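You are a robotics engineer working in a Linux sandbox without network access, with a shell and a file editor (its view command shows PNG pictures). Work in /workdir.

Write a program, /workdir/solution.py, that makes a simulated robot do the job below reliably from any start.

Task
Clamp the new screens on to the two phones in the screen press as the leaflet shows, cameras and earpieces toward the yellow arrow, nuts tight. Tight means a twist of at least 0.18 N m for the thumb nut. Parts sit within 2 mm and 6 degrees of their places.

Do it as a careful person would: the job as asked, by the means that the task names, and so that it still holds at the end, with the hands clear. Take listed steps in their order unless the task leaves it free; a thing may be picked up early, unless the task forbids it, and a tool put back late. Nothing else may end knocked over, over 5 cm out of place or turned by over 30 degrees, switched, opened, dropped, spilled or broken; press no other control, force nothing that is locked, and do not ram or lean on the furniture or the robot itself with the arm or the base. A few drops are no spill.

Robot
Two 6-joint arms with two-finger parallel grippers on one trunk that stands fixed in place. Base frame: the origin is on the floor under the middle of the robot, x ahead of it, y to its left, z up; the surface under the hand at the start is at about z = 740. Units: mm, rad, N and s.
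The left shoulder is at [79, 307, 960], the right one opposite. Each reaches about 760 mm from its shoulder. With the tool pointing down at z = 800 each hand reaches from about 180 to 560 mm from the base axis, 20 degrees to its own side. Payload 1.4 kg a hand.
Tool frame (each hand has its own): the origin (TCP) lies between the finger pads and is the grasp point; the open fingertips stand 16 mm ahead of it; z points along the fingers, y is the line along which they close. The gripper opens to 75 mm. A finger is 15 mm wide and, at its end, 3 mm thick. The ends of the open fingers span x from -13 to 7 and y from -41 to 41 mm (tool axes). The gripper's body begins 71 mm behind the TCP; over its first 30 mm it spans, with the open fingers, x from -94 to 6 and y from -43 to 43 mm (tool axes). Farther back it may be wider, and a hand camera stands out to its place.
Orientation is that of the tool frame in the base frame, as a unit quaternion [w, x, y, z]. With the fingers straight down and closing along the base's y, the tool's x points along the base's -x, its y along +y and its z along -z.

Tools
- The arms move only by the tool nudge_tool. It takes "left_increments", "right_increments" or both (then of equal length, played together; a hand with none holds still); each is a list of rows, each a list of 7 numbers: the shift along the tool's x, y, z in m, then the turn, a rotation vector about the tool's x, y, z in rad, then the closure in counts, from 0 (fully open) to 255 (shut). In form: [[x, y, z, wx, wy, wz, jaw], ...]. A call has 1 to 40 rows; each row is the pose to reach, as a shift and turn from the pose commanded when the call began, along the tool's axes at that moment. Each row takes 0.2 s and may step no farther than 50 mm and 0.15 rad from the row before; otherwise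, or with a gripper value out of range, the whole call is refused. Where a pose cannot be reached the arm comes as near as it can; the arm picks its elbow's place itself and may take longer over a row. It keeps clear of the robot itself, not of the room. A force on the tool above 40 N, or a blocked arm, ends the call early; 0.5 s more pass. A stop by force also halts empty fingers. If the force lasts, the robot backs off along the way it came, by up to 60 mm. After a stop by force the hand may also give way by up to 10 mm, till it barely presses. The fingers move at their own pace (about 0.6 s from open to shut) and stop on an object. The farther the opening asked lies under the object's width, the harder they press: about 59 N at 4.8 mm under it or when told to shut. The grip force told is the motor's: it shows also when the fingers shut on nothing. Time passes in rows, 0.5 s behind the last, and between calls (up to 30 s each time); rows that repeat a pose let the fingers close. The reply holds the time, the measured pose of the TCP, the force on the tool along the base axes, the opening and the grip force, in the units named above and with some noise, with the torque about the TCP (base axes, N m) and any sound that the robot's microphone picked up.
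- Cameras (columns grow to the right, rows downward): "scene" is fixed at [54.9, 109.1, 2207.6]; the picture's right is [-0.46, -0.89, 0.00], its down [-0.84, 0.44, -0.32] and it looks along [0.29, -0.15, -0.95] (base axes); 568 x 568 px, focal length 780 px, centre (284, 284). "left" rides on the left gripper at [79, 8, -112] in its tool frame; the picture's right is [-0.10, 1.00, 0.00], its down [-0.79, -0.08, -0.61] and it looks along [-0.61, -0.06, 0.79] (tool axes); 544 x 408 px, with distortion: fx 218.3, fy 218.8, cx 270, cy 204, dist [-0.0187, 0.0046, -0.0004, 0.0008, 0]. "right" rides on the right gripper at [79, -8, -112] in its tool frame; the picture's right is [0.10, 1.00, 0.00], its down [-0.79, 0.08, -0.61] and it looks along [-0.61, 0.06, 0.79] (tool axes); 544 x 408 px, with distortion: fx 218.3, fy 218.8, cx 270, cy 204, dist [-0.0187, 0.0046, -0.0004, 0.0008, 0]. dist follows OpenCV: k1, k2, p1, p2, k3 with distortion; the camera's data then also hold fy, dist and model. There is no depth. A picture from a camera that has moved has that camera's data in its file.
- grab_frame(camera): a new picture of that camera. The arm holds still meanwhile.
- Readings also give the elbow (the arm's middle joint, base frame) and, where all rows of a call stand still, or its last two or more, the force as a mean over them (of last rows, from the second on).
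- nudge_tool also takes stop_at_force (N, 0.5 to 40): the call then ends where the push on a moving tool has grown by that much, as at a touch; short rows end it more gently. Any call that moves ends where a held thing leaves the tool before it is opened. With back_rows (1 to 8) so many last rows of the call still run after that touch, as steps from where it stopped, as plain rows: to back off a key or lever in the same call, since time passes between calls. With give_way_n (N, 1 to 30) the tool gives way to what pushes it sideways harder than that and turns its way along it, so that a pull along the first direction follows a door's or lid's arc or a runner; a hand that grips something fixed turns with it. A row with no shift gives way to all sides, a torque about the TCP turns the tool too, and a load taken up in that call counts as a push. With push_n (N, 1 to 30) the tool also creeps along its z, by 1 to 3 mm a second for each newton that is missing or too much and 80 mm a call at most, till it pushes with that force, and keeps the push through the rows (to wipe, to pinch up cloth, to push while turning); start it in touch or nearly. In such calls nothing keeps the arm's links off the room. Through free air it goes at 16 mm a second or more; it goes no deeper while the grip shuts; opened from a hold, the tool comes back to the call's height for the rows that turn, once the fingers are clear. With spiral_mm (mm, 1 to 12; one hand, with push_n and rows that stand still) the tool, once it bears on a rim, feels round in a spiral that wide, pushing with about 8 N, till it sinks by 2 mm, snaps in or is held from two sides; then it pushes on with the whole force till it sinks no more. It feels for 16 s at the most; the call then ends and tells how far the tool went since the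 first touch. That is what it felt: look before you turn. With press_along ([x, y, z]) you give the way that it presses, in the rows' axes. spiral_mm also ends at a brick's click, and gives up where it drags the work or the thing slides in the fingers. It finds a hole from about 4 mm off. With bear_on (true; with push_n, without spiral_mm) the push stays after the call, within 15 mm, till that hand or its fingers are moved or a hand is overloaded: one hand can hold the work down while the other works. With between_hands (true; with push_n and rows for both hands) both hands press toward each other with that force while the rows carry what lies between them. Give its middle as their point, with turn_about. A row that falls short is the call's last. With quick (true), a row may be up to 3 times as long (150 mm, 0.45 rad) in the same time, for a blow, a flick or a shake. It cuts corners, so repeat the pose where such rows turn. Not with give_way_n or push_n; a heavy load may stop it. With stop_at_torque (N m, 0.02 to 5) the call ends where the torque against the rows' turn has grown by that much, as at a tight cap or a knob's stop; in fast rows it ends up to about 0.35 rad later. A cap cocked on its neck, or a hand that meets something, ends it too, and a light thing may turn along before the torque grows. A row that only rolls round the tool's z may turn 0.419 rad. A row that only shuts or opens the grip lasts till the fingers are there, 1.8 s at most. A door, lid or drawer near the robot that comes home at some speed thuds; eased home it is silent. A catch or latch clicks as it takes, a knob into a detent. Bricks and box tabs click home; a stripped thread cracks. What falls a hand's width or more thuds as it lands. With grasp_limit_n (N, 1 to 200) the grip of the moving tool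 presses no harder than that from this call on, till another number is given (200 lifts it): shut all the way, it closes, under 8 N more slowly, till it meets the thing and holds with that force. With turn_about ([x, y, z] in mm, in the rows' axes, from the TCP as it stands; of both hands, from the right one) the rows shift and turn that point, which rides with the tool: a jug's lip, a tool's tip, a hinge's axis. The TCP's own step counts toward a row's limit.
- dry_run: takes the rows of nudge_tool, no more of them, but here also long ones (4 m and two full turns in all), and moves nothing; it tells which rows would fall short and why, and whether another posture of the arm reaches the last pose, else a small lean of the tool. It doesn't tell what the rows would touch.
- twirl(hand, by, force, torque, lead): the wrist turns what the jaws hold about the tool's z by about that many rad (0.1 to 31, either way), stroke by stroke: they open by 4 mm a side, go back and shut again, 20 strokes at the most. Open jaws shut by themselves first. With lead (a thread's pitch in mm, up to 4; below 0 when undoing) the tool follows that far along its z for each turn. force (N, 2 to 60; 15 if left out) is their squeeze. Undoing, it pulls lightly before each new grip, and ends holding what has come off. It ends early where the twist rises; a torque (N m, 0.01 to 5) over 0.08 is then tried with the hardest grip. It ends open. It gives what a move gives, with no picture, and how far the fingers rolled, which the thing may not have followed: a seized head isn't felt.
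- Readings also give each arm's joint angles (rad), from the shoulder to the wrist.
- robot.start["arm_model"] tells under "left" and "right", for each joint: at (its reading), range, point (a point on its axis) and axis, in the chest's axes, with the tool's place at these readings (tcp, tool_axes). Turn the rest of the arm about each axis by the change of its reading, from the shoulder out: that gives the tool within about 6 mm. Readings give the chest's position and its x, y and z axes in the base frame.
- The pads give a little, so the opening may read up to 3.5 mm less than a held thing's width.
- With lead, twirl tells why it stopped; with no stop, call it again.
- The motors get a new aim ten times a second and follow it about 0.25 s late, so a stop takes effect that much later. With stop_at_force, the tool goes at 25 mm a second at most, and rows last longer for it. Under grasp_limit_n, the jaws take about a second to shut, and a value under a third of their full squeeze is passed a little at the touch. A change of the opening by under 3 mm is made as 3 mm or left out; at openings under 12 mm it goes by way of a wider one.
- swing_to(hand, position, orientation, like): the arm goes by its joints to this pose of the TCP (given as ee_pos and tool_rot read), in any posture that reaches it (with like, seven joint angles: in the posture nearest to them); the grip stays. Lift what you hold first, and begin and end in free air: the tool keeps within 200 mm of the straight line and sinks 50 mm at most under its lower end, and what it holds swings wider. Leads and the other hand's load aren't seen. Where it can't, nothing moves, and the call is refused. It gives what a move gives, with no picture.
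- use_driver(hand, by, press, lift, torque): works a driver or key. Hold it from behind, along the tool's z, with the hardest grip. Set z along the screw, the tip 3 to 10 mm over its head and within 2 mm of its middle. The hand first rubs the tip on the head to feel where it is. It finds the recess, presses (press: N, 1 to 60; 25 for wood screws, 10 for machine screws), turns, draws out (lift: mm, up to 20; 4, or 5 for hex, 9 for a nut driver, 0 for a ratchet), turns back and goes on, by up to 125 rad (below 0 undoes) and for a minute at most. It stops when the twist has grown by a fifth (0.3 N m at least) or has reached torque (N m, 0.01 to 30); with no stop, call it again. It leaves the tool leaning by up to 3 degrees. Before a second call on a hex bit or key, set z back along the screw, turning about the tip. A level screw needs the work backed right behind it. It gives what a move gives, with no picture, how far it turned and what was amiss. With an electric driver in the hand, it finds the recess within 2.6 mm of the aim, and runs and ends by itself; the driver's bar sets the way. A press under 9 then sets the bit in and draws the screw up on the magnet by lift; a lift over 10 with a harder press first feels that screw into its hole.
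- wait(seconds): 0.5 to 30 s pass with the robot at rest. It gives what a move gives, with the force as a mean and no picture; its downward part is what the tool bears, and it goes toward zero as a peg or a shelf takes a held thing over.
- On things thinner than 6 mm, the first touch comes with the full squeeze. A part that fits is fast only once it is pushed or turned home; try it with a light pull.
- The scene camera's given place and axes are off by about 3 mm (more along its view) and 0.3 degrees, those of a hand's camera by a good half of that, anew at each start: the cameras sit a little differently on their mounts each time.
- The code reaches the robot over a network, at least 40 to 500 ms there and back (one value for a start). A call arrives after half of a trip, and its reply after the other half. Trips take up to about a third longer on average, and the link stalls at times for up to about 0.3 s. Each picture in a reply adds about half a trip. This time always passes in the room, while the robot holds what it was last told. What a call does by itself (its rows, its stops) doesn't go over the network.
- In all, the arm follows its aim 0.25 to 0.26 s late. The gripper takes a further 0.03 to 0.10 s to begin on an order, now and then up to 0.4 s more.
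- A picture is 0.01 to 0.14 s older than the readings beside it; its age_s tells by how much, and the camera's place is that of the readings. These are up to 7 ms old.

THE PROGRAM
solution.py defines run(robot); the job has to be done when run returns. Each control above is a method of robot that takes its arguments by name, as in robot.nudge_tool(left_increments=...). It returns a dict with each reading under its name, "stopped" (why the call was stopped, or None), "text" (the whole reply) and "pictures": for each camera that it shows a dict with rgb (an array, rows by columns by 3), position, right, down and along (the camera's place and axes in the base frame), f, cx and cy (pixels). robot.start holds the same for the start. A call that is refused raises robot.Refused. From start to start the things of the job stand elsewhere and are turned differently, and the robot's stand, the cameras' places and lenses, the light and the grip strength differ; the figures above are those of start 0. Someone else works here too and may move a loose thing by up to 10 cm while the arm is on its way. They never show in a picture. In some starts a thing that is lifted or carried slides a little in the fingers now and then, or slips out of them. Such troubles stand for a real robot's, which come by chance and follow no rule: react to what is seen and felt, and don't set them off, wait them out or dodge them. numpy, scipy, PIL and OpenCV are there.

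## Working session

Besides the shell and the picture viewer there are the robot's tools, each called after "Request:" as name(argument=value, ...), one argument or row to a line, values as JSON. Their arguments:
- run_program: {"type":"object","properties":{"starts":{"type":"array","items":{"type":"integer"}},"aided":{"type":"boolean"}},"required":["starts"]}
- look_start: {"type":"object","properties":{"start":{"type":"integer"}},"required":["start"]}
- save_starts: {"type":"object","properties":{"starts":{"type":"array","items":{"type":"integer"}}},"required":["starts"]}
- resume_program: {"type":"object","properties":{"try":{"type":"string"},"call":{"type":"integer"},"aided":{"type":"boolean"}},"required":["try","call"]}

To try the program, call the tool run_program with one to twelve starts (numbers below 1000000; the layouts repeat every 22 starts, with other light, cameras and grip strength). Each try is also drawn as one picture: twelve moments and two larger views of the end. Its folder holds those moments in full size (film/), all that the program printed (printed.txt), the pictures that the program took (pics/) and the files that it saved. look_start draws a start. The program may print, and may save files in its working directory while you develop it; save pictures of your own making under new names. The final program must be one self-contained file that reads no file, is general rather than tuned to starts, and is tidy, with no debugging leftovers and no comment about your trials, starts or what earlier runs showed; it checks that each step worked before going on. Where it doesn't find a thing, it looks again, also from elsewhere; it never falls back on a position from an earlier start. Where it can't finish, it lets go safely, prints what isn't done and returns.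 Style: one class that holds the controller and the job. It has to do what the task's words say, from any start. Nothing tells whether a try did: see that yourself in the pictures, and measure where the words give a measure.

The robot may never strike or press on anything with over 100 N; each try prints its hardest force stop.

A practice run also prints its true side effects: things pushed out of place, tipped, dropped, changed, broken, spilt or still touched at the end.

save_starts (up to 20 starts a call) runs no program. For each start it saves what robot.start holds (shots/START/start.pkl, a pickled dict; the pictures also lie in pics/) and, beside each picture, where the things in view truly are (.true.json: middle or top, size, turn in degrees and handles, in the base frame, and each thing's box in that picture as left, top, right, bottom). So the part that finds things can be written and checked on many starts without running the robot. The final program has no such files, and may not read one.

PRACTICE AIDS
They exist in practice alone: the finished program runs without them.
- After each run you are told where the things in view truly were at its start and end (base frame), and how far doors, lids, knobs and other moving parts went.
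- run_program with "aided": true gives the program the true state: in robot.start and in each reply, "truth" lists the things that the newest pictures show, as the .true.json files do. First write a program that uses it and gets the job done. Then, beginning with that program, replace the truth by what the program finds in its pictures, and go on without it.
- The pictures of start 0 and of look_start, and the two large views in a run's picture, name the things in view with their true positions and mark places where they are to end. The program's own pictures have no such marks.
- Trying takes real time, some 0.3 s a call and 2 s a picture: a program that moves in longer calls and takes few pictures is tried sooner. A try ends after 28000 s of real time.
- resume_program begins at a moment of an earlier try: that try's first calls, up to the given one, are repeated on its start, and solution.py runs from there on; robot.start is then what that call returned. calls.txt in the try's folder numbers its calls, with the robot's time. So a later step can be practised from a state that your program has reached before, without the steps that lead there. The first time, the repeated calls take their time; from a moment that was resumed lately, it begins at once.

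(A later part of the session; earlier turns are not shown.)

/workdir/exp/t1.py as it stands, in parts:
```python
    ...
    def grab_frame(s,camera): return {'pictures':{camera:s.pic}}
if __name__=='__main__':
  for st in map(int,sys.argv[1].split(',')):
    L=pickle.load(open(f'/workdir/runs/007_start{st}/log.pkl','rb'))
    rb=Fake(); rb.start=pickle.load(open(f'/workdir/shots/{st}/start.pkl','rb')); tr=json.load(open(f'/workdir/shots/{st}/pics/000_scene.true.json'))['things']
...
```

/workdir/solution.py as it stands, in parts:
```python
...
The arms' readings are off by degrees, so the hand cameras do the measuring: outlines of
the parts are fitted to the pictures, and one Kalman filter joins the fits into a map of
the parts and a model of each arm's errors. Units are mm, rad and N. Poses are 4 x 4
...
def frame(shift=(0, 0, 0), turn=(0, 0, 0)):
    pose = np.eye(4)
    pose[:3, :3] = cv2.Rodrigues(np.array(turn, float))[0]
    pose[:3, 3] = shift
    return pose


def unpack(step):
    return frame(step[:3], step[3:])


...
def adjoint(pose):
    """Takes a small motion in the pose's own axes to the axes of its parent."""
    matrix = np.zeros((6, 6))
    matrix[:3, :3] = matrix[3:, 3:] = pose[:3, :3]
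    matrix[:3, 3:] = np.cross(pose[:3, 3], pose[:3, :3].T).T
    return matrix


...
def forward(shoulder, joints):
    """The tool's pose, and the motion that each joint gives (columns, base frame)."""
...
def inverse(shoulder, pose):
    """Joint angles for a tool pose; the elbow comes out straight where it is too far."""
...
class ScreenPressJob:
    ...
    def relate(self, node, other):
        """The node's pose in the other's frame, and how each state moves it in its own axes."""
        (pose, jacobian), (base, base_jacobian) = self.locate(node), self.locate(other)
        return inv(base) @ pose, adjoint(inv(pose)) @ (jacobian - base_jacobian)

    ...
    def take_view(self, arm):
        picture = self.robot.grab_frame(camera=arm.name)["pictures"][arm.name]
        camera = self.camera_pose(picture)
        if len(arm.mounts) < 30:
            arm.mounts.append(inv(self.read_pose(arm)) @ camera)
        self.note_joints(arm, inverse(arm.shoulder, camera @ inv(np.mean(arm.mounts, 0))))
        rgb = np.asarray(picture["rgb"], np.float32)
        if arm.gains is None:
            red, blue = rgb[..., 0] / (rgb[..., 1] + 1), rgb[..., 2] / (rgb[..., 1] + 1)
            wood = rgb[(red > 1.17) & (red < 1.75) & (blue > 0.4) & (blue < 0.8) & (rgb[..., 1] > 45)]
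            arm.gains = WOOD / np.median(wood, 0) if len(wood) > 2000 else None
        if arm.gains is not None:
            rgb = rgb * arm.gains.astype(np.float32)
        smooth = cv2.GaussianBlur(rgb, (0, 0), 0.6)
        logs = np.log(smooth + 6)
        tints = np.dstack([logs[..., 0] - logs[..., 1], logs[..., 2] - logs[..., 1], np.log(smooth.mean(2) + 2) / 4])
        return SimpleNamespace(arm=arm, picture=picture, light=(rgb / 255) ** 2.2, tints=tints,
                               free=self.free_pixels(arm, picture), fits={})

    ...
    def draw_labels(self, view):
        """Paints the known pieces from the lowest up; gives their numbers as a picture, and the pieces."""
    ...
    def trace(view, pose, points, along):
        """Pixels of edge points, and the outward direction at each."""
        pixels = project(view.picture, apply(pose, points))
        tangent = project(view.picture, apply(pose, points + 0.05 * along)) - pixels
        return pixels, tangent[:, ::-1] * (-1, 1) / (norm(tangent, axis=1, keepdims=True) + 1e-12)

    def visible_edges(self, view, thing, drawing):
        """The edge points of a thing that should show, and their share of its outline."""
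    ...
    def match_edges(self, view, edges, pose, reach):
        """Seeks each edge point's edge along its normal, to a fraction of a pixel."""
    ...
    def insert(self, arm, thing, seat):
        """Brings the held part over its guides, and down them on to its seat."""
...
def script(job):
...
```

Request:
run_program(
  starts=[11],
)

```text
start 11: the program ran to its end; ended at 339 s after 234 calls; force stops 0; side effects: sp screen0 is still touched; picture: runs/008_start11/film.png
truly, at the start (base frame, mm): screen press middle [421.0, -76.0, 771.0], turned -92.0 degrees; blue phone mould middle [460.0, 66.0, 750.0], turned -95.0 degrees; screenless blue phone middle [325.0, 194.0, 754.0], turned -90.0 degrees; black phone screen middle [477.0, 193.0, 752.0], turned -90.0 degrees; pressure pad middle [270.0, 80.0, 743.0], turned -100.0 degrees; pressure bar middle [226.0, -77.0, 745.0], turned -6.0 degrees; red phone mould middle [489.0, -231.0, 750.0], turned -90.0 degrees; screenless red phone middle [290.0, -339.0, 754.0], turned -96.0 degrees; white phone screen middle [441.0, -355.0, 752.0], turned -96.0 degrees; pressure pad middle [305.0, -232.0, 743.0], turned -98.0 degrees; pressure bar middle [278.0, -72.0, 745.0], turned -2.0 degrees; thumb nut middle [607.0, 146.0, 748.0], turned -71.0 degrees; thumb nut middle [583.0, -322.0, 748.0], turned 83.0 degrees; thumb nut middle [597.0, 6.0, 748.0], turned 161.0 degrees; thumb nut middle [606.0, -104.0, 748.0], turned 166.0 degrees; green cable box middle [314.0, 377.0, 752.0], turned -94.0 degrees
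truly, at the end (base frame, mm): screen press middle [421.0, -76.0, 771.0], turned -92.0 degrees; blue phone mould middle [422.0, -30.0, 764.0], turned -92.0 degrees; screenless blue phone middle [422.0, -30.0, 765.0], turned -91.0 degrees; black phone screen middle [425.0, -33.0, 782.0], turned -91.0 degrees; pressure pad middle [270.0, 80.0, 743.0], turned -100.0 degrees; pressure bar middle [226.0, -77.0, 745.0], turned -6.0 degrees; red phone mould middle [419.0, -122.0, 764.0], turned -92.0 degrees; screenless red phone middle [419.0, -122.0, 765.0], turned -92.0 degrees; white phone screen middle [419.0, -122.0, 770.0], turned -92.0 degrees; pressure pad middle [305.0, -232.0, 743.0], turned -98.0 degrees; pressure bar middle [278.0, -72.0, 745.0], turned -2.0 degrees; thumb nut middle [607.0, 146.0, 748.0], turned -71.0 degrees; thumb nut middle [583.0, -322.0, 748.0], turned 83.0 degrees; thumb nut middle [597.0, 6.0, 748.0], turned 161.0 degrees; thumb nut middle [606.0, -104.0, 748.0], turned 166.0 degrees; brown parts mat middle [401.0, 193.0, 746.0], turned -90.0 degrees
True
bda: self.watch(arm), gap=4.5)
    ~~~~~~~~~~^^^^^^^^^^^^^^^^^^^^^^^^^^^^^^^^^^^^^^^^^^^^^^^^^^^^^^^^^^^^^^^^^^^^^^^^^^^^^^^^^^
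  File "solution.py", line 823, in servo
    observe()
    ~~~~~~~^^
  File "solution.py", line 1038, in <lambda>
    self.servo(arm, thing, lambda: at(mouth - 0.5), tolerance, lambda: self.watch(arm), gap=4.5)
                                                                       ~~~~~~~~~~^^^^^
  File "solution.py", line 1019, in watch
    raise RuntimeError(f"the {arm.held.name} has shifted in the fingers")
RuntimeError: the black screen has shifted in the fingers

calls 234 real 340 cpu 18
```

```bash
cd /workdir && wc -l src/*.py && grep -v cand runs/008_start11/dev.txt | sed -n 14,120p | cut -c1-170
```

```text
  267 src/a_head.py
  138 src/b_map.py
  273 src/c_see.py
  162 src/d_move.py
  220 src/e_job.py
 1060 total
[16]       see pre:0.87/1 blumou:0.91/1 blascr:0.94/0 nut:0.91/0 redmou:0.94/0 
[17]       drive l 19 want [ 922 -748 1196  -79 -137  390] miss [ 1 -1 -5  3 -9  3] sag [ 1  5 -3  4  3 -3] band [ 3 14  9 11 12  7]
[18]       drive r 9 want [ 213  421 -557   52   21 -294] miss [-5  7 -4  5  3  1] sag [ 2 -4  3 -5 -3  1] band [ 3 14  9 11 12  7]
[19]       see pre:0.84/2 whiscr:1.00/0 redpho:0.84/1 redmou:0.77/0 pad:0.99/0 
[20]       drive r 9 want [-128 -406  500  -19  -40 -132] miss [ 2 -7  6 -8 -5  0] sag [ 1  0 -1  0  0  2] band [ 3 14  9 11 12  7]
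[21]       see redpho:0.80/6 pre:0.93/1 whiscr:1.00/1 pad:0.95/0 redmou:0.79/0 
[22]       drive r 13 want [ 190  601 -794 -174  112  212] miss [-3  3 -4 -2  4 -2] sag [ 3 -1  2  1 -2  3] band [ 3 14  9 11 12  7]
[23]       see whiscr:1.00/0 redmou:0.84/0 nut:0.96/0 nut:0.90/0 
[24]       drive r 13 want [ 802  -77  106  271 -152  782] miss [ 4 -4  9  0 -4  7] sag [ 0  1 -4  1  0 -1] band [ 3 14  9 11 12  7]
[25]       see pre:0.91/2 redmou:0.83/0 blumou:0.82/0 pad:1.00/0 pad:1.00/0 
[26]       drive r 9 want [ 163 -375  515  -73   56  160] miss [ 3  2 -5 -1 -1  0] sag [-2 -1 -1  2  0 -1] band [ 3 14  9 11 12  7]
[27]       see pre:0.93/2 bar:1.00/4 bar:1.00/2 pad:1.00/0 pad:1.00/0 
[28]       drive r 14 want [-252  601 -898  -52 -150 -277] miss [ 1  0 -1 -9 -1 -3] sag [-2 -1  0  7  1  1] band [ 3 14  9 11 12  7]
[29]       see pre:0.86/0 redmou:0.92/0 blumou:0.88/0 nut:0.86/0 blascr:1.00/6 
[30]       drive r 18 want [-993 -774 1130   11  152 -459] miss [ 0 -3  0 20  2  2] sag [-2  1  0 -5 -1 -1] band [ 3 14  9 11 12  7]
[31]       drive l 9 want [-555  313 -418   16    8  -53] miss [ 4 11  4  4  3 -6] sag [-2 -1 -5  2  1  1] band [ 3 14  9 11 12  7]
[32]       see pre:0.95/2 blascr:1.00/0 blumou:0.85/0 pad:1.00/0 redmou:0.89/0 
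[32] PICK red mould right lean 5 cost 1 [-0.9  0.  18. ] at [ 484.9 -231.7  739.1]
[33]       drive l 9 want [ 538 -336  431  -20   -2   45] miss [-9 -7  0 -2  0 -2] sag [ 4  3 -5  2  1  2] band [ 3 14  9 11 12  7]
[34]       drive r 13 want [ 710  796 -653 -249  -18  210] miss [-5  6 -7 -7 -1 -2] sag [ 0 -3  4 -1  0  0] band [ 3 14  9 11 12  7]
[35]       see redmou:0.95/0 pre:0.85/1 whiscr:0.99/0 blumou:0.93/0 nut:0.90/0 nut:0.60/0 
[36]       drive r 5 want [   8   76   97 -166    0    3] miss [  2 -12  17 -13  -2   2] sag [-1  4 -6  6  1 -1] band [ 3 14  9 11 12  7]
[37]       see redmou:0.93/0 pre:0.80/1 whiscr:0.92/0 
[37]    servo tool [-0.8 -0.4  1.1 -0.1  0.5 -0. ] 0.2
[38]       drive r 5 want [ -8  58   5 -55   6  -4] miss [ -2   3 -10   0   6  -6] sag [ 0  3 -3  6  0  1] band [ 3 13  7 11 11  6]
[39]       see redmou:0.93/0 pre:0.78/1 whiscr:0.97/0 
[39]    servo tool [ 2.6 -0.3  3.3  0.3  0.3  0.3] 4.8
[40]       drive r 1 want [  0   0  16 -13  -5   9] miss [ 2  0  0 -1 -5  4] sag [ 0  3 -3  7  1  0] band [ 3 13  7 11 10  5]
[41]       see redmou:0.92/0 pre:0.77/2 whiscr:0.97/0 
[41]    servo tool [ 0.4  0.6  0.1 -0.   0.3 -0.4] 0.5
[42]    jaws 0 35.3 32.4
[43]       see redmou:0.90/0 pre:0.77/1 whiscr:0.96/0 nut:0.67/0 [ -0.4   0.   18.1   0.4 174.6  -0.3]
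[44]       drive r 5 want [ -3 -46 -22  68   0  -1] miss [ 1 16  0  6  2  0] sag [ 0 -2 -3  5  1  0] band [ 3 17  7 10 10  5]
[45]       see redmou:0.93/0 pre:0.79/0 whiscr:0.89/1 nut:0.66/0 [ -0.4  -0.   18.1   0.4 174.6  -0.4]
[46]       drive r 6 want [   4  -99 -110  209    1    2] miss [0 8 2 3 1 1] sag [ 0 -7 -4  3  0  0] band [ 3 17  7 10 10  5]
[47]       drive r 6 want [ 282 -150  252 -128  -33  302] miss [ -1   6 -10   8   5  -3] sag [  1 -10   2  -1  -3   1] band [ 3 17  7 10 10  5]
[48]       see pre:0.88/1 redmou:0.94/0 blumou:0.81/1 pad:1.00/0 whiscr:0.85/0 blascr:0.71/3 nut:0.82/0 [ -0.4   0.   18.1   0.4 174.7  -0.4]
[49]       drive r 3 want [  1  15  33 -54  -1   3] miss [ 1 -6  2 -2 -3  3] sag [ 0 -8  2 -1 -2  0] band [ 3 18  7  9  9  4]
[50]       see pre:0.94/0 redmou:0.87/0 blumou:0.81/1 pad:1.00/0 whiscr:0.85/1 blascr:0.70/1 nut:0.91/0 [ -0.4   0.   18.1   0.4 174.7  -0.4]
[50]    servo red mould [ 3.   2.  -6.7  0.7 -1.   0.1] 5.9
[51]       drive r 1 want [  0  17   0 -13   5  -3] miss [-2 -3  2 -3 -1  0] sag [ 0 -8  2  0 -1  0] band [ 3 18  7  8  9  4]
[52]       see pre:0.94/0 redmou:0.91/0 blumou:0.82/1 pad:1.00/0 whiscr:0.87/0 blascr:0.71/1 nut:0.90/0 [ -0.4   0.   18.1   0.4 174.7  -0.4]
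[52]    servo red mould [-0.2  0.3 -0.8  0.2 -0.2 -0.1] 0.7
[53]       drive r 3 want [ 0 23  0  0  0  0] miss [-1 -6  9 -9 -1  0] sag [ 0 -8  2  0 -1  0] band [ 3 18  7  8  9  4]
[54]       see pre:0.96/0 redmou:0.94/0 blumou:0.82/0 pad:1.00/0 whiscr:0.89/0 nut:0.89/0 blascr:0.92/1 [ -0.4   0.   18.1   0.4 174.7  -0.4]
[54] SUNK red mould [-0.7 -0.9 45.  -0.3  0.4  0.1] F [array([-0.3,  0. ,  1.1]), array([3. , 1. , 0.9])]
[55]       drive r 12 want [   2   72   59 -140    3    4] miss [ 2  2 -2  3 -1 -2] sag [ 0 -8  2  0 -1  0] band [ 3 18  7  8  9  4]
[56]       see pre:0.92/0 redmou:0.96/0M blumou:0.78/0 pad:1.00/0 whiscr:0.93/0 [ -0.3  -0.   18.1   0.4 175.   -0.1]
[56] LOWERED red mould [-0.6 -0.2  3.1 -0.3 -0.2  0.1] F [array([0.7, 0.3, 2. ]), array([3.7, 1. , 1.6])]
[57]       drive r 3 want [-8 11 -2 -9  6 -3] miss [ 3 -8  0  4 -5  1] sag [ 0 -8  2  0 -1  0] band [ 3 18  7  8  9  4]
[58]       see pre:0.93/0 redmou:0.92/0 blumou:0.76/0 pad:1.00/0 whiscr:0.90/0 [ -0.4  -0.   18.1   0.4 174.9  -0.1]
[58] LOWERED red mould [ 0.5  0.1  2.  -0.1 -0.1  0.2] F [array([-3.4, -1.1,  1. ]), array([3.9, 1. , 1.7])]
[59]       drive r 3 want [ -1   9   4 -11   2   5] miss [ 2 -9 -3 11 -3 -2] sag [ 0 -8  2  0 -1  0] band [ 3 18  7  8  9  4]
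[60]       see pre:0.93/1 redmou:0.94/0 blumou:0.75/0 pad:1.00/0 whiscr:0.93/0 [ -0.4  -0.   18.1   0.4 174.6  -0.1]
[60] LOWERED red mould [ 0.2  0.3  1.4 -0.1  0.1  0.1] F [array([0.5, 0.6, 4. ]), array([4. , 1.9, 1. ])]
[61]       drive r 3 want [ -2   9   9 -20   2   1] miss [  1 -10  -7  18  -2  -1] sag [ 0 -8  2  0 -1  0] band [ 3 18  7  8  9  4]
[62]       see pre:0.92/0 redmou:0.93/0 blumou:0.78/0 pad:1.00/0 whiscr:0.93/0 [ -0.4  -0.   18.1   0.4 174.6  -0.1]
[62] LOWERED red mould [ 0.1  0.2  1.4 -0.1  0.1  0. ] F [array([0.6, 0.1, 4. ]), array([4. , 0.6, 1.9])]
[63]    jaws 50.0 50.5 0.1
[64]       see pre:0.89/1 redmou:0.90/0 blumou:0.77/0 pad:1.00/0 whiscr:0.93/0 
[64] RELEASED red mould [ 0.1  0.1  1.3  0.   0.1 -0. ] F [array([ 0.8, -0.6, -0.9]), array([2.8, 1.8, 1.6])]
[65]       drive r 6 want [   4 -117  -93  211   -1    2] miss [ -1 -14  15  -9   3  -3] sag [ 0  1 -8  5 -3  0] band [ 3 18  7  8  9  4]
[66]       see pre:0.92/1 redmou:0.92/1 blumou:0.81/0 pad:1.00/0 whiscr:0.89/0 nut:0.88/1 blascr:0.77/4 
[66] SEATED red mould [0.2 0.  1.3 0.  0.1 0.1] F [array([ 0.1, -0.2, -2.4]), array([4.1, 1.6, 1.2])]
[66] PICK blue mould left lean 5 cost 1 [ 0.9 -0.  18. ] at [456.   66.  737.9]
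[67]       drive r 16 want [-989 -651  395  341   42 -520] miss [ 2 -7 -6 -2 -3 -2] sag [ 0  5 -4  7 -2  1] band [ 3 18  7  8  9  4]
[68]       drive l 16 want [-1042   938  -899  -115    33  -455] miss [ 5  2 -5  3  3  0] sag [ 1  2 -2  1  0  2] band [ 3 14  9 11 12  7]
[69]       see blumou:0.84/3 pre:0.97/1 blascr:0.98/11 redmou:0.80/0 nut:0.82/0 
[70]       drive l 5 want [  -8   64  102 -171   -5   -5] miss [ 0  2  2 -2 -4  1] sag [ 1  1 -4  2  2  1] band [ 3 14  9 11 12  7]
[71]       see blumou:0.85/2 pre:0.87/1 blascr:0.97/15 redmou:0.85/0 
[71]    servo tool [-0.9  0.2 -2.3  0.  -0.1 -0.1] 0.4
[72]       drive l 4 want [  6  38  22 -61   2   2] miss [ -1   7 -17  14   6  -1] sag [ 1 -2  2 -2  0  1] band [ 3 13 12 14 11  7]
[73]       see blumou:0.83/1 pre:0.88/2 blascr:0.91/9 redmou:0.91/0 
[73]    servo tool [ 1.3 -0.1  3.7  0.2  0.1 -0.1] 5.3
[74]       drive l 1 want [  0   0  16 -18  -5   0] miss [ 0 -3  4 -5 -2  0] sag [ 1 -2  0 -1  1  1] band [ 3 13 11 13 10  7]
[75]       see blumou:0.82/1 pre:0.86/1 blascr:0.94/7 redmou:0.82/0 
[75]    servo tool [-0.4 -0.1 -0.8  0.   0.1 -0. ] 1.2
[76]       drive l 1 want [ 0  0 -4  4  0  0] miss [ 1  0 -1  5  1  2] sag [ 1 -2  0 -2  1  1] band [ 3 13 11 12 10  7]
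[77]       see blumou:0.84/1 pre:0.88/1 blascr:0.93/6 redmou:0.78/0 
[77]    servo tool [-0.7 -0.3 -0.   0.1 -0.1 -0.1] 0.2
[78]    jaws 0 35.0 33.1
[79]       see blumou:0.90/0 pre:0.90/0 blascr:0.94/3 redmou:0.86/0 [  0.9   0.1  19.9 179.8   0.2  -7.9]
[80]       drive l 5 want [ -4 -41 -26  67  -2  -1] miss [  3   9   8 -12   5   2] sag [ 1 -4 -2  1 -1  1] band [ 3 14 13 14 10  7]
[81]       see blumou:0.87/0 pre:0.90/1 blascr:0.99/3 redmou:0.81/0 [  0.9   0.1  19.8 179.8   0.2  -8. ]
[82]       drive l 6 want [  -3  -76 -128  204   -3   -1] miss [ 3  4  3 -2  3  4] sag [ 1 -6 -4  2 -2  1] band [ 3 14 13 14 10  7]
[83]       drive l 5 want [-199  143 -274  128   18 -267] miss [  3 -12  17  -7  -3  -1] sag [ -1   1 -14   7   0   2] band [ 3 14 13 14 10  7]
[84]       see pre:0.94/1 blumou:0.83/0 redmou:0.87/0 blascr:0.98/4 pad:0.98/0 whiscr:0.90/0 nut:0.91/1 [  0.9   0.1  19.8 179.8   0.2  -8. ]
[85]       drive l 3 want [ -3  25  14 -37   3   6] miss [ 2  6 -6  4 -1  4] sag [ -1  -1 -12   5   0   1] band [ 3 13 14 15 10  6]
[86]       see pre:0.96/0 blumou:0.83/0 redmou:0.89/0 blascr:0.80/1 pad:1.00/0 whiscr:0.82/0 nut:0.90/0 [  0.9   0.1  19.8 179.8   0.2  -8. ]
[86]    servo blue mould [-1.8  2.4 -2.8  0.6  1.   0.1] 5.2
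[87]       drive l 1 want [  0   6   0 -10  -4  -4] miss [  0   4   0 -10  -1  -3] sag [ -1  -2 -12   8   0   2] band [ 3 12 14 13 10  6]
[88]       see pre:0.98/1 blumou:0.83/0 redmou:0.87/0 blascr:0.77/0 whiscr:0.87/0 nut:0.88/1 [  0.9   0.1  19.8 179.7   0.2  -8.1]
[88]    servo blue mould [ 1.9 -1.7  2.5 -0.3  0.1 -0.2] 3.8
[89]       drive l 1 want [  0 -11  12   0   0   6] miss [ 1  9 -2  5  1  2] sag [ -1  -5 -12   8   0   1] band [ 3 14 15 13 10  5]
[90]       see pre:0.96/1 blumou:0.85/0 redmou:0.85/0 blascr:0.72/0 whiscr:0.88/0 nut:0.87/1 [  0.9   0.1  19.8 179.7   0.2  -8. ]
[90]    servo blue mould [-0.7  0.7  4.2  0.   0.5  0.1] 1.9
[91]       drive l 1 want [ 0 -9  0 -3  0 -4] miss [ 0  4 -5 -1  0 -1] sag [ -1  -6 -12   9   0   1] band [ 3 15 15 13 10  5]
[92]       see pre:0.98/0 blumou:0.83/0 redmou:0.91/0 blascr:0.72/0 pad:1.00/0 whiscr:0.86/0 nut:0.90/0 [  0.9   0.1  19.8 179.6   0.2  -8. ]
[92]    servo blue mould [ 0.6 -0.6  0.5 -0.2  0.3 -0. ] 1.3
[93]       drive l 1 want [0 0 0 3 0 0] miss [-1 -2 -6 17  1  0] sag [ -1  -6 -12   3   0   1] band [ 3 15 15  9 10  5]
[94]       see pre:1.00/0 blumou:0.83/0 redmou:0.88/0 blascr:0.82/1 pad:0.97/0 whiscr:0.82/0 nut:0.88/1 [  0.9   0.1  19.8 179.6   0.1  -8. ]
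[94]    servo blue mould [-2.6  1.9 -2.5  0.4  1.  -0.1] 5.1
[95]       drive l 1 want [  0   5   0 -12   0   0] miss [ 2  5 -8 -5  0  0] sag [ -1  -8 -12   5   0   1] band [ 3 14 15  8 10  5]
[96]       see pre:0.98/0 blumou:0.81/0 redmou:0.87/0 blascr:0.74/0 pad:0.98/0 whiscr:0.88/0 nut:0.89/0 [  0.9   0.1  19.8 179.6   0.2  -8. ]
[96]    servo blue mould [ 2.  -1.7  0.6 -0.4  0.1 -0. ] 4.0
[97]       drive l 1 want [ 0  0  0 10  0  0] miss [3 0 7 0 1 1] sag [ -1  -8 -12   5   0   1] band [ 3 14 15  8 10  5]
[98]       see pre:1.00/1 blumou:0.85/0 redmou:0.89/0 blascr:0.71/0 whiscr:0.88/0 nut:0.85/0 [  0.9   0.1  19.8 179.6   0.2  -8.1]
```

```bash
cd /workdir && grep -E "PICK|SUNK|RELEASED|SEATED|earp|jaws 0" runs/008_start11/dev.txt | sed -n 8,60p | sed 's/ F .*//' | cut -c1-150; tail -50 runs/008_start11/dev.txt | grep -E "^\[" | tail -14 | cut -c1-170
cat > exp/replay.py <<'EOF'
"""usage: replay.py RUN [call numbers to draw]; replays the log through the program kept in the run folder (or the current one with --cur)."""
import sys,pickle,glob,importlib.util,os
import numpy as np, cv2
def load(path):
    sp=importlib.util.spec_from_file_location('sol',path); m=importlib.util.module_from_spec(sp); sp.loader.exec_module(m); return m
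def folder(r): return glob.glob(f'/workdir/runs/{r}*')[0] if not os.path.isdir(f'/workdir/runs/{r}') else f'/workdir/runs/{r}'
def logof(r): return pickle.load(open(folder(r)+'/log.pkl','rb'))
def decode(c): return {**c,'pictures':{a:{**b,'rgb':cv2.imdecode(b['rgb'],1)} for a,b in c['pictures'].items()}}
class End(BaseException): pass
class Play:
    class Refused(Exception): pass
    def __init__(s,r,stop=10**9): s.start,s.all=logof(r); s.log=[]; s.stop=stop
    def __getattr__(s,n):
        def f(**k):
            if len(s.log)>=min(len(s.all),s.stop): raise End
            m,_,c=s.all[len(s.log)]
            if m!=n: print('diverged at',len(s.log),m,n); raise End
            s.log.append(0)
            if isinstance(c,str): raise s.Refused(c)
            return decode(c)
        return f
def overlay(m,job,view,sc=2):
    im=cv2.resize(np.ascontiguousarray(view.picture['rgb']),None,fx=sc,fy=sc,interpolation=cv2.INTER_CUBIC); dr=job.draw_labels(view)
    for t in job.things:
        if not t.found: continue
        e,_=job.visible_edges(view,t,dr)
        if len(e.points)==0: continue
        M=job.relate(t,view.arm.camera)[0]; uv,_=job.trace(view,M,e.points,e.along); f,o,g=job.match_edges(view,e,M,1.5)
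        for a,b,gg in zip(uv,f,g):
            x,y=np.round((a+.5)*sc-.5).astype(int); im[y:y+1+(sc>2),x:x+1+(sc>2)]=(0,255,0) if gg and np.linalg.norm(a-b)<.6 else (255,255,0) if gg else (255,0,255)
    return im
if __name__=='__main__':
    args=[a for a in sys.argv[2:] if not a.startswith('--')]; want=list(map(int,args)); zoom='--zoom' in sys.argv; ims=[]
    if '--raw' in sys.argv:
        _,L=logof(sys.argv[1])
        for k in want:
            while not L[k-1][0]=='grab_frame': k-=1
            sc=4 if zoom else 2; ims.append(cv2.resize(list(decode(L[k-1][2])['pictures'].values())[0]['rgb'],None,fx=sc,fy=sc,interpolation=cv2.INTER_CUBIC))
    else:
        m=load('/workdir/solution.py'); rb=Play(sys.argv[1],max(want) if want else 10**9)
        class J(m.Dev):
            def track(s,view,*a,**k):
                super().track(view,*a,**k)
                if len(rb.log) in want: ims.append(overlay(m,s,view,4 if zoom else 2))
        job=J(rb)
        try: m.script(job)
        except (End,RuntimeError) as e: print('end',repr(e))
        open('/workdir/v/replay.txt','w').write('\n'.join(job.lines)+'\n')
    if ims:
        ims=[im[420:980,720:1440] if zoom else im[:570,130:950] for im in ims]
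        if len(ims)>1: ims+=[ims[0]*0]*(len(ims)%2); ims=[np.hstack(ims[i:i+2]) for i in range(0,len(ims),2)]
        cv2.imwrite('/workdir/v/a.png',np.vstack(ims)[...,::-1])
EOF
python3 exp/replay.py 008 52 232 234 170
```

```text
[108] SUNK blue mould [ 0.8 -0.8 47.1 -0.  -0.6  0. ]
[118] RELEASED blue mould [-0.7  0.6 35.8 -1.1  0.  -0.1]
[120] SEATED blue mould [-0.7  0.4 36.  -1.1  0.1 -0. ]
[120] PICK red phone right lean -5 cost 9 [ 0.9  0.  16. ] at [ 285.1 -340.2  747.9]
[130]    jaws 0 55.8 16.4
[142] SUNK red phone [-1.3 -0.4 10.9 -0.3  1.3  0.1]
[148] RELEASED red phone [ 0.6  0.3 -0.7 -0.2  0.  -0.1]
[150] SEATED red phone [ 0.5  0.2 -0.7 -0.2  0.1 -0. ]
[150] PICK blue phone left lean 5 cost 1 [-0.9  0.  16. ] at [321.8 193.2 747.5]
[160]    jaws 0 55.8 16.2
[172] SUNK blue phone [-0.5 -0.1 11.   0.3  0.7 -0.1]
[176] RELEASED blue phone [0.7 0.3 0.1 0.1 0.2 0.1]
[178] SEATED blue phone [-0.2  0.   0.1  0.1  0.4  0.2]
[178] PICK white screen right lean 5 cost 1 [-0.9  0.  15.5] at [ 436.6 -357.6  746.7]
[181] earpiece [np.float32(1.121706), np.float32(0.07092762)]
[190]    jaws 0 55.2 16.1
[202] SUNK white screen [-0.5 -0.6  3.9 -0.8  0.8  0.1]
[212] RELEASED white screen [-0.9  0.   1.  -0.3  0.1  0. ]
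[214] SEATED white screen [-0.5  0.   0.8 -0.   0.1 -0. ]
[214] PICK black screen left lean 5 cost 1 [-0.9  0.  15.5] at [474.  192.2 747.8]
[217] earpiece [np.float32(1.3901923), np.float32(-0.13646412)]
[226]    jaws 0 55.2 16.6
[223]    servo tool [ 2.1  0.4  3.2 -0.1  0.5 -0.2] 4.6
[224]       drive l 1 want [  0   0  15 -13   0  -3] miss [ 1  0 -1 -4 -2 -1] sag [-3  3 -2  0  1 -1] band [ 3 15 12 14 10  6]
[225]       see blascr:0.91/2 
[225]    servo tool [ 0.8  0.2  0.2 -0.3  0.6  0.1] 0.4
[226]    jaws 0 55.2 16.6
[227]       see blascr:0.93/0 [ -0.7   0.2  14.6  -0.4 174.3  -1.7]
[228]       drive l 5 want [ -1 -46 -23  69   3   0] miss [ 0 11 -5  2  3  1] sag [-3  0 -1 -1  0 -1] band [ 3 17 11 13 10  6]
[229]       see blascr:0.95/0 nut:0.81/0 nut:0.79/1 [ -0.7   0.3  14.6  -0.3 174.2  -2.1]
[230]       drive l 5 want [  0 -78 -82 160  -3  -1] miss [-2  9 -9  6  6  2] sag [-2 -3  2 -3 -2 -2] band [ 3 19  9 12  8  7]
[231]       drive l 9 want [-467  261 -497  220   36 -444] miss [  0  14 -13   9  -2  -2] sag [ -2 -11  10  -8  -1  -1] band [ 3 19  9 12  8  7]
[232]       see pre:0.87/0 blascr:0.72/3M redmou:0.80/1 whiscr:1.00/0 pad:1.00/0 nut:0.99/1 nut:0.80/0 [ -0.1  -0.8  12.   -1.6 172.3  -1.8]
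[233]       drive l 5 want [ -10   -2  175 -204   28  -16] miss [  0   2 -10   4  -3  -5] sag [ -3 -12  16 -11   1   2] band [ 3 19  9 12  8  7]
[234]       see redmou:0.76/0 whiscr:0.99/0 [ -0.1  -0.8  12.   -1.6 172.3  -1.8]
[234] Traceback (most recent call last):
True
end RuntimeError('the black screen has shifted in the fingers')
```

View /workdir/v/a.png

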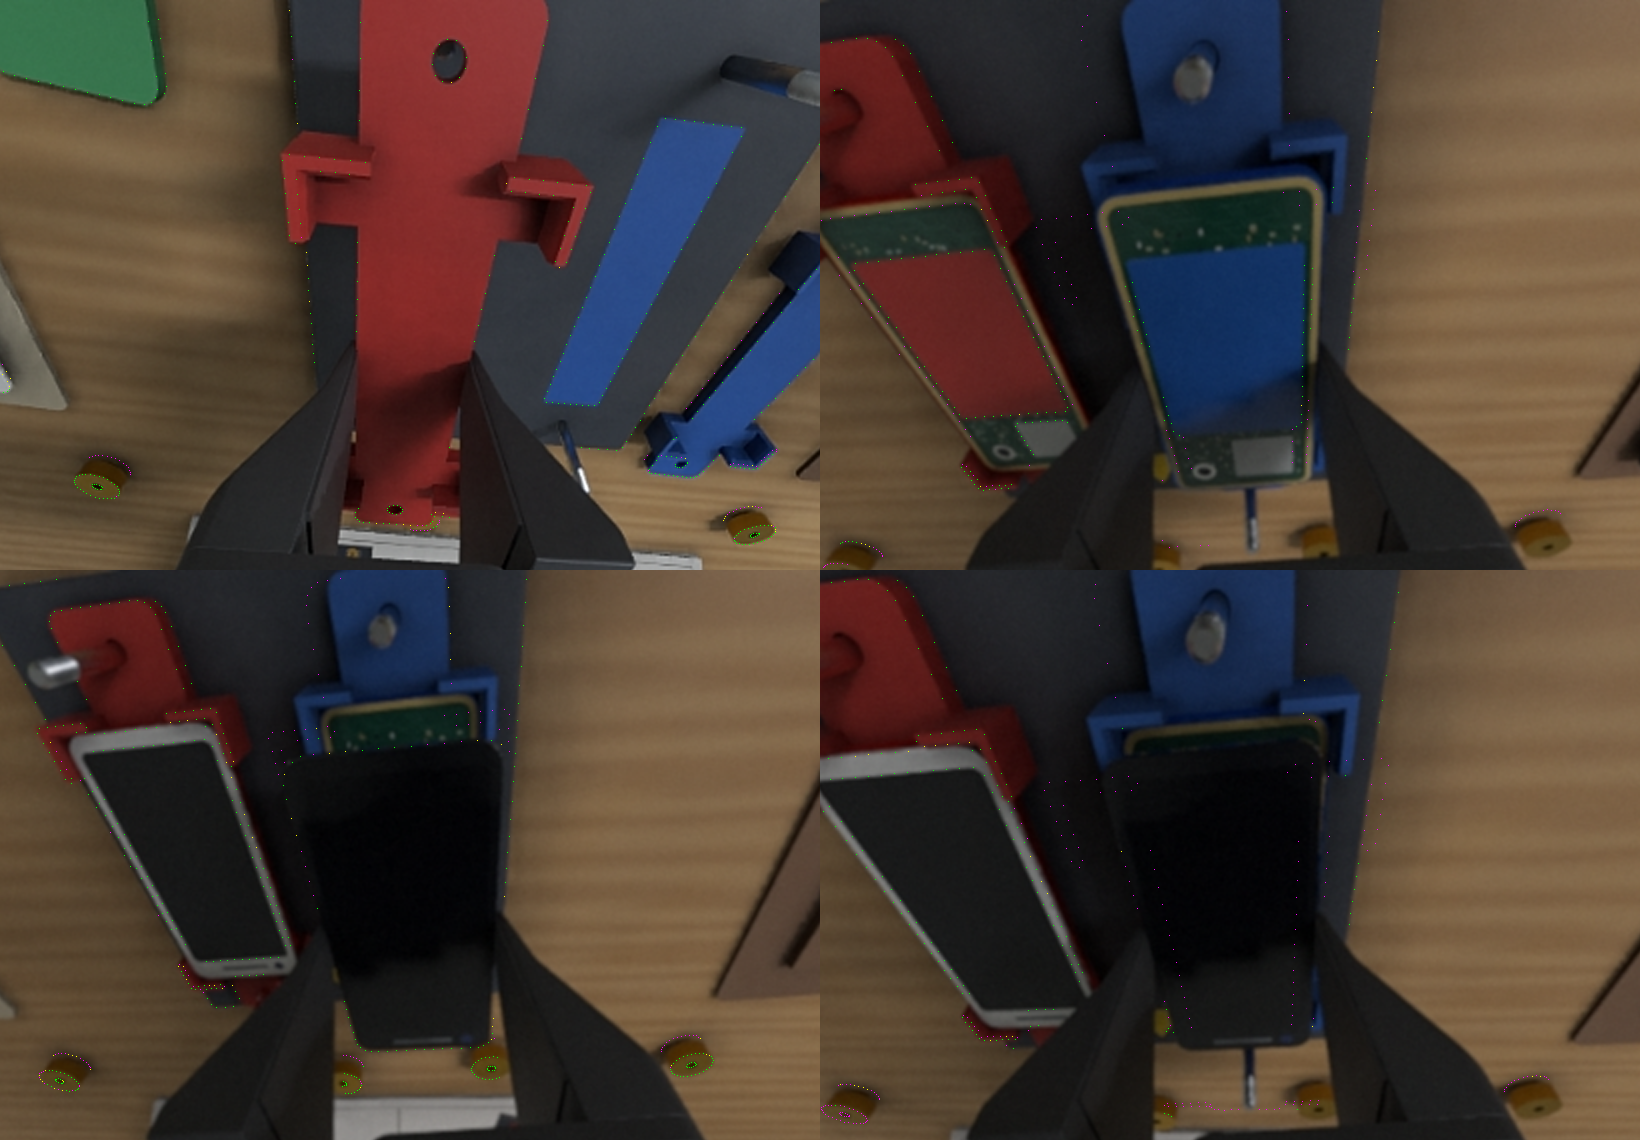

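```bash
cd /workdir && grep -E "^\[(10[5-9]|11[0-9]|120)\]" runs/008_start11/dev.txt | sed 's/sag.*//' | cut -c1-170; python3 exp/replay.py 008 106 108 110 116
```

```text
[105]       drive l 1 want [ 0  0 10  0  0  0] miss [ 0 -1  8 -3  0  0] 
[106]       see pre:0.98/0 blumou:0.84/0 redmou:0.87/0 blascr:0.76/0 pad:0.96/0 whiscr:0.86/0 nut:0.90/0 [  0.9   0.1  19.8 179.6   0.2  -8. ]
[106]    servo blue mould [-0.6  0.4  1.2 -0.1  0.5 -0. ] 1.2
[107]       drive l 3 want [ 0 14  0  0  0  0] miss [-1 -2 -7  5  1  0] 
[108]       see pre:0.98/0 blumou:0.85/0 redmou:0.84/0 blascr:0.78/1 whiscr:0.80/0 nut:0.93/1 [  0.9   0.1  19.8 179.6   0.2  -8. ]
[108] SUNK blue mould [ 0.8 -0.8 47.1 -0.  -0.6  0. ] F [array([ 2.9, -1.5,  0.4]), array([-4.6,  4.8, -0.9])]
[109]       drive l 13 want [  -5   32  114 -153    7   -3] miss [  0 -38 -54  87  -4   0] 
[110]       see pre:0.96/0 blumou:0.78/0 redmou:0.89/0 blascr:0.69/4M nut:0.70/0 [  0.9   0.1  19.8 179.6   0.2  -8.2]
[110] LOWERED blue mould [-0.7  0.4 35.9  0.3 -0.1  0. ] F [array([ 3.4, -1.7,  0.9]), array([ 4.2, -2.4, 11.6])]
[111]       drive l 11 want [  -2   38   73 -109    4   -2] miss [  2 -50 -51  92  -5   3] 
[112]       see pre:0.98/1 blumou:0.80/0 redmou:0.91/0 blascr:0.75/0 whiscr:0.74/0 nut:0.80/0 [  1.    0.1  19.7 179.6   0.2  -8.6]
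[112] LOWERED blue mould [-0.7  0.3 35.9  0.6  0.1  0. ] F [array([ 2.8, -1.2,  0.9]), array([ 2.7, -2.4, 12.9])]
[113]       drive l 11 want [ -4  52  53 -97   8  -3] miss [  3 -56 -45  91  -8   4] 
[114]       see pre:0.98/0 blumou:0.79/0 redmou:0.91/0 blascr:0.73/0 whiscr:0.86/0 nut:0.78/1 [  1.    0.1  19.7 179.5   0.2  -8.9]
[114] LOWERED blue mould [-0.6  0.4 35.9  0.7  0.   0. ] F [array([ 3.2, -1.4,  1.4]), array([ 5.8, -4.2, 14.6])]
[115]       drive l 11 want [  -4   55   54 -100   10   -3] miss [  3 -63 -38  87  -9   4] 
[116]       see pre:0.98/0 blumou:0.80/0 redmou:0.90/0 blascr:0.81/0 whiscr:0.77/0 nut:0.77/1 [  1.1   0.1  19.6 179.5   0.2  -9.4]
[116] LOWERED blue mould [-0.7  0.5 35.9  0.9  0.   0. ] F [array([ 3.6, -1.3,  1.2]), array([ 4.4, -1.6, 14.4])]
[117]    jaws 50.0 50.2 0.0
[118]       see blumou:0.78/7 redmou:0.85/2 blascr:0.74/0 
[118] RELEASED blue mould [-0.7  0.6 35.8 -1.1  0.  -0.1] F [array([ 3.3, -1.4,  0.6]), array([1.8, 0.1, 2. ])]
[119]       drive l 6 want [   0  -48 -156  204   -3   -1] miss [ 1 -5  8 -5  4  3] 
[120]       see pre:0.85/1 blumou:0.77/0 redmou:0.86/0 blascr:0.97/6M pad:1.00/0 nut:0.88/0 whiscr:0.92/0 
[120] SEATED blue mould [-0.7  0.4 36.  -1.1  0.1 -0. ] F [array([ 3.2, -1.4,  0.2]), array([ 3.7, -4. , -2.2])]
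[120] PICK red phone right lean -5 cost 9 [ 0.9  0.  16. ] at [ 285.1 -340.2  747.9]
True
end End()
```

View /workdir/v/a.png

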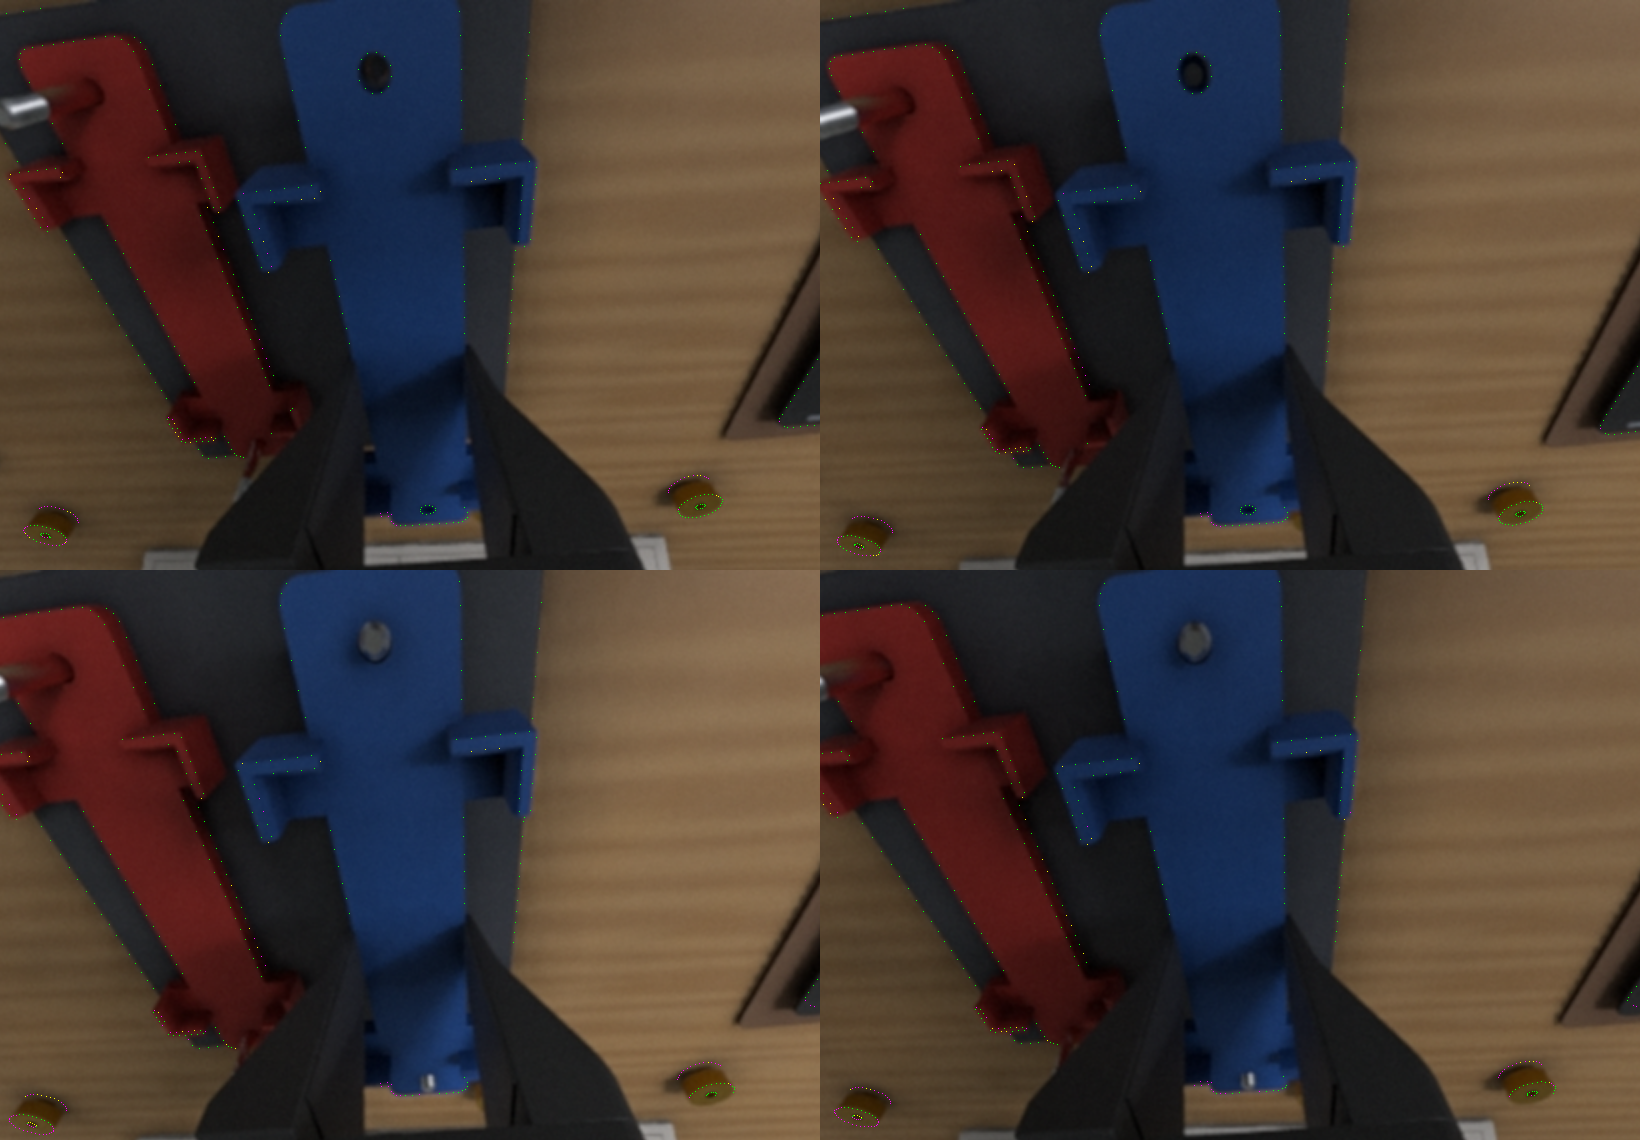

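```bash
cd /workdir && cat > exp/k1.py <<'EOF'
import sys; sys.path.insert(0,'/workdir/exp')
from replay import *
m=load('/workdir/solution.py'); from scipy.spatial.transform import Rotation as R
np.set_printoptions(precision=2,suppress=True,linewidth=170)
def moves(run):
    st,L=logof(run); cmd={}; out=[]; prev={}
    for i,(n,k,c) in enumerate(L):
        if isinstance(c,str): continue
        if n=='swing_to': w,x,y,z=k['orientation']; h=k['hand']; cmd[h]=m.frame(k['position'],R.from_quat([x,y,z,w]).as_rotvec()); rows=[cmd[h]]
        elif n=='nudge_tool':
            h='left' if 'left_increments' in k else 'right'
            if h not in cmd: continue
            rows=[cmd[h]@m.unpack(np.array(r[:6])*[1e3,1e3,1e3,1,1,1]) for r in k[h+'_increments']]; rows=[cmd[h]]+rows; cmd[h]=rows[-1]
        else: continue
        sh=np.array([60,300 if h=='left' else -300,960.]); w,x,y,z=c[h+'_tool_rot']; M=m.frame(c[h+'_ee_pos'],R.from_quat([x,y,z,w]).as_rotvec())
        j=c[h+'_joint angles']; s=1 if h=='right' else -1; q=np.array([s*j[0],j[1],j[3]-np.pi/2,j[4],-s*(j[5]-np.pi/2),s*j[6]])
        J=m.adjoint(np.linalg.inv(m.frame(M[:3,3])))@m.forward(sh,q)[1]
        tau=J.T@np.r_[np.array(c[h+'_wrist_force'])/1e3,c[h+'_moment']]
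        out.append(dict(i=i+1,h=h,q=q,qc=np.array([m.inverse(sh,r) for r in rows]),tau=tau,q0=prev.get(h,q),M=M,C=cmd[h],c=c)); prev[h]=q
    return out
if __name__=='__main__':
    o=moves(sys.argv[1])
    for h in ('left','right'):
        e=np.array([a['q']-a['qc'][-1] for a in o if a['h']==h]); t=np.array([a['tau'] for a in o if a['h']==h])
        for j in range(6):
            p=np.polyfit(e[:,j],t[:,j],1); print(h,j,p,'sd e',e[:,j].std().round(4),'res tau',(t[:,j]-np.polyval(p,e[:,j])).std().round(3))
    for a in o:
        if 86<a['i']<118: print(a['i'],np.round((a['qc'][-1]-o[45]['q'])*1e3).astype(int),np.round((a['q']-o[45]['q'])*1e3).astype(int),np.round((a['q']-a['qc'][-1])*1e3).astype(int),a['tau'])
EOF
python3 exp/k1.py 008
```

```text
left 0 [38.91  0.03] sd e 0.0039 res tau 0.26
left 1 [75.19 -0.07] sd e 0.02 res tau 1.251
left 2 [72.1  -0.24] sd e 0.015 res tau 1.187
left 3 [-7.61 -0.01] sd e 0.0247 res tau 0.938
left 4 [3.14 0.02] sd e 0.0079 res tau 0.123
left 5 [ 8.43 -0.01] sd e 0.0047 res tau 0.108
right 0 [11.19 -0.01] sd e 0.0033 res tau 0.223
right 1 [18.42 -0.03] sd e 0.0154 res tau 0.724
right 2 [72.36  0.09] sd e 0.0097 res tau 0.816
right 3 [5.02 0.04] sd e 0.0142 res tau 0.762
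right 4 [-0.21  0.  ] sd e 0.0086 res tau 0.111
right 5 [ 2.54 -0.01] sd e 0.0048 res tau 0.061
87 [-198  185 -272   75    1 -264] [-196  177 -262   75   10 -262] [ 2 -8 10  0  9  2] [-0.13 -0.96 -1.49 -1.31 -0.06 -0.18]
89 [-198  150 -244   83   10 -248] [-196  173 -246   78   10 -253] [ 2 23 -2 -5  0 -5] [ 0.1  -0.29 -1.4  -1.66  0.   -0.25]
91 [-197  144 -255   69   11 -262] [-196  168 -253   75   10 -258] [ 1 24  2  6 -1  4] [0.13 1.49 1.26 0.64 0.13 0.12]
93 [-197  162 -264  100   11 -257] [-196  166 -258   96   12 -258] [ 1  4  6 -4  1 -1] [0.17 1.15 1.29 0.92 0.09 0.17]
95 [-198  180 -269   76   12 -256] [-194  173 -260   75   12 -258] [ 4 -7  9 -1  0 -2] [0.01 0.45 0.65 0.57 0.   0.06]
97 [-197  165 -271   97   11 -256] [-192  172 -251   84   12 -258] [  5   7  20 -13   1  -2] [ 0.12 -0.26 -1.44 -1.77 -0.01 -0.19]
99 [-196  165 -286   88   12 -256] [-194  172 -269   82   10 -258] [ 2  7 17 -6 -2 -2] [0.12 2.1  1.97 1.17 0.12 0.14]
101 [-195  165 -256   88   11 -256] [-192  168 -242   77   12 -256] [  3   3  14 -11   1   0] [ 0.02 -0.45 -1.54 -1.73 -0.03 -0.2 ]
103 [-196  162 -272   83   12 -256] [-194  172 -269   84   12 -258] [ 2 10  3  1  0 -2] [-0.49  1.7   1.69  1.07 -0.11  0.09]
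105 [-196  163 -262   88   11 -256] [-194  168 -248   77   12 -258] [  2   5  14 -11   1  -2] [-0.1  -0.49 -1.38 -1.51 -0.11 -0.21]
107 [-195  187 -253   81   12 -256] [-196  180 -251   80   12 -258] [-1 -7  2 -1  0 -2] [0.17 1.45 1.99 1.7  0.05 0.23]
109 [-205  219 -147  -75   29 -265] [-199  177 -197   17   16 -260] [  6 -42 -50  92 -13   5] [ 0.54 -6.   -3.79 -0.77  0.   -0.08]
111 [-206  221 -130  -96   30 -266] [-199  161 -166   -5   16 -260] [  7 -60 -36  91 -14   6] [ 0.03 -6.48 -3.87 -0.54 -0.19 -0.07]
113 [-208  220 -121 -106   34 -267] [-199  158 -157  -14   17 -260] [  9 -62 -36  92 -17   7] [ 0.47 -7.89 -5.31 -1.45 -0.01 -0.2 ]
115 [-209  217 -110 -118   37 -267] [-201  147 -138  -30   19 -260] [  8 -70 -28  88 -18   7] [ 0.86 -7.29 -4.45 -0.72  0.03 -0.01]
117 [-209  217 -110 -118   37 -267] [-203  191 -108 -101   21 -260] [  6 -26   2  17 -16   7] [ 0.6  -1.06 -0.72 -0.17  0.11  0.05]
```

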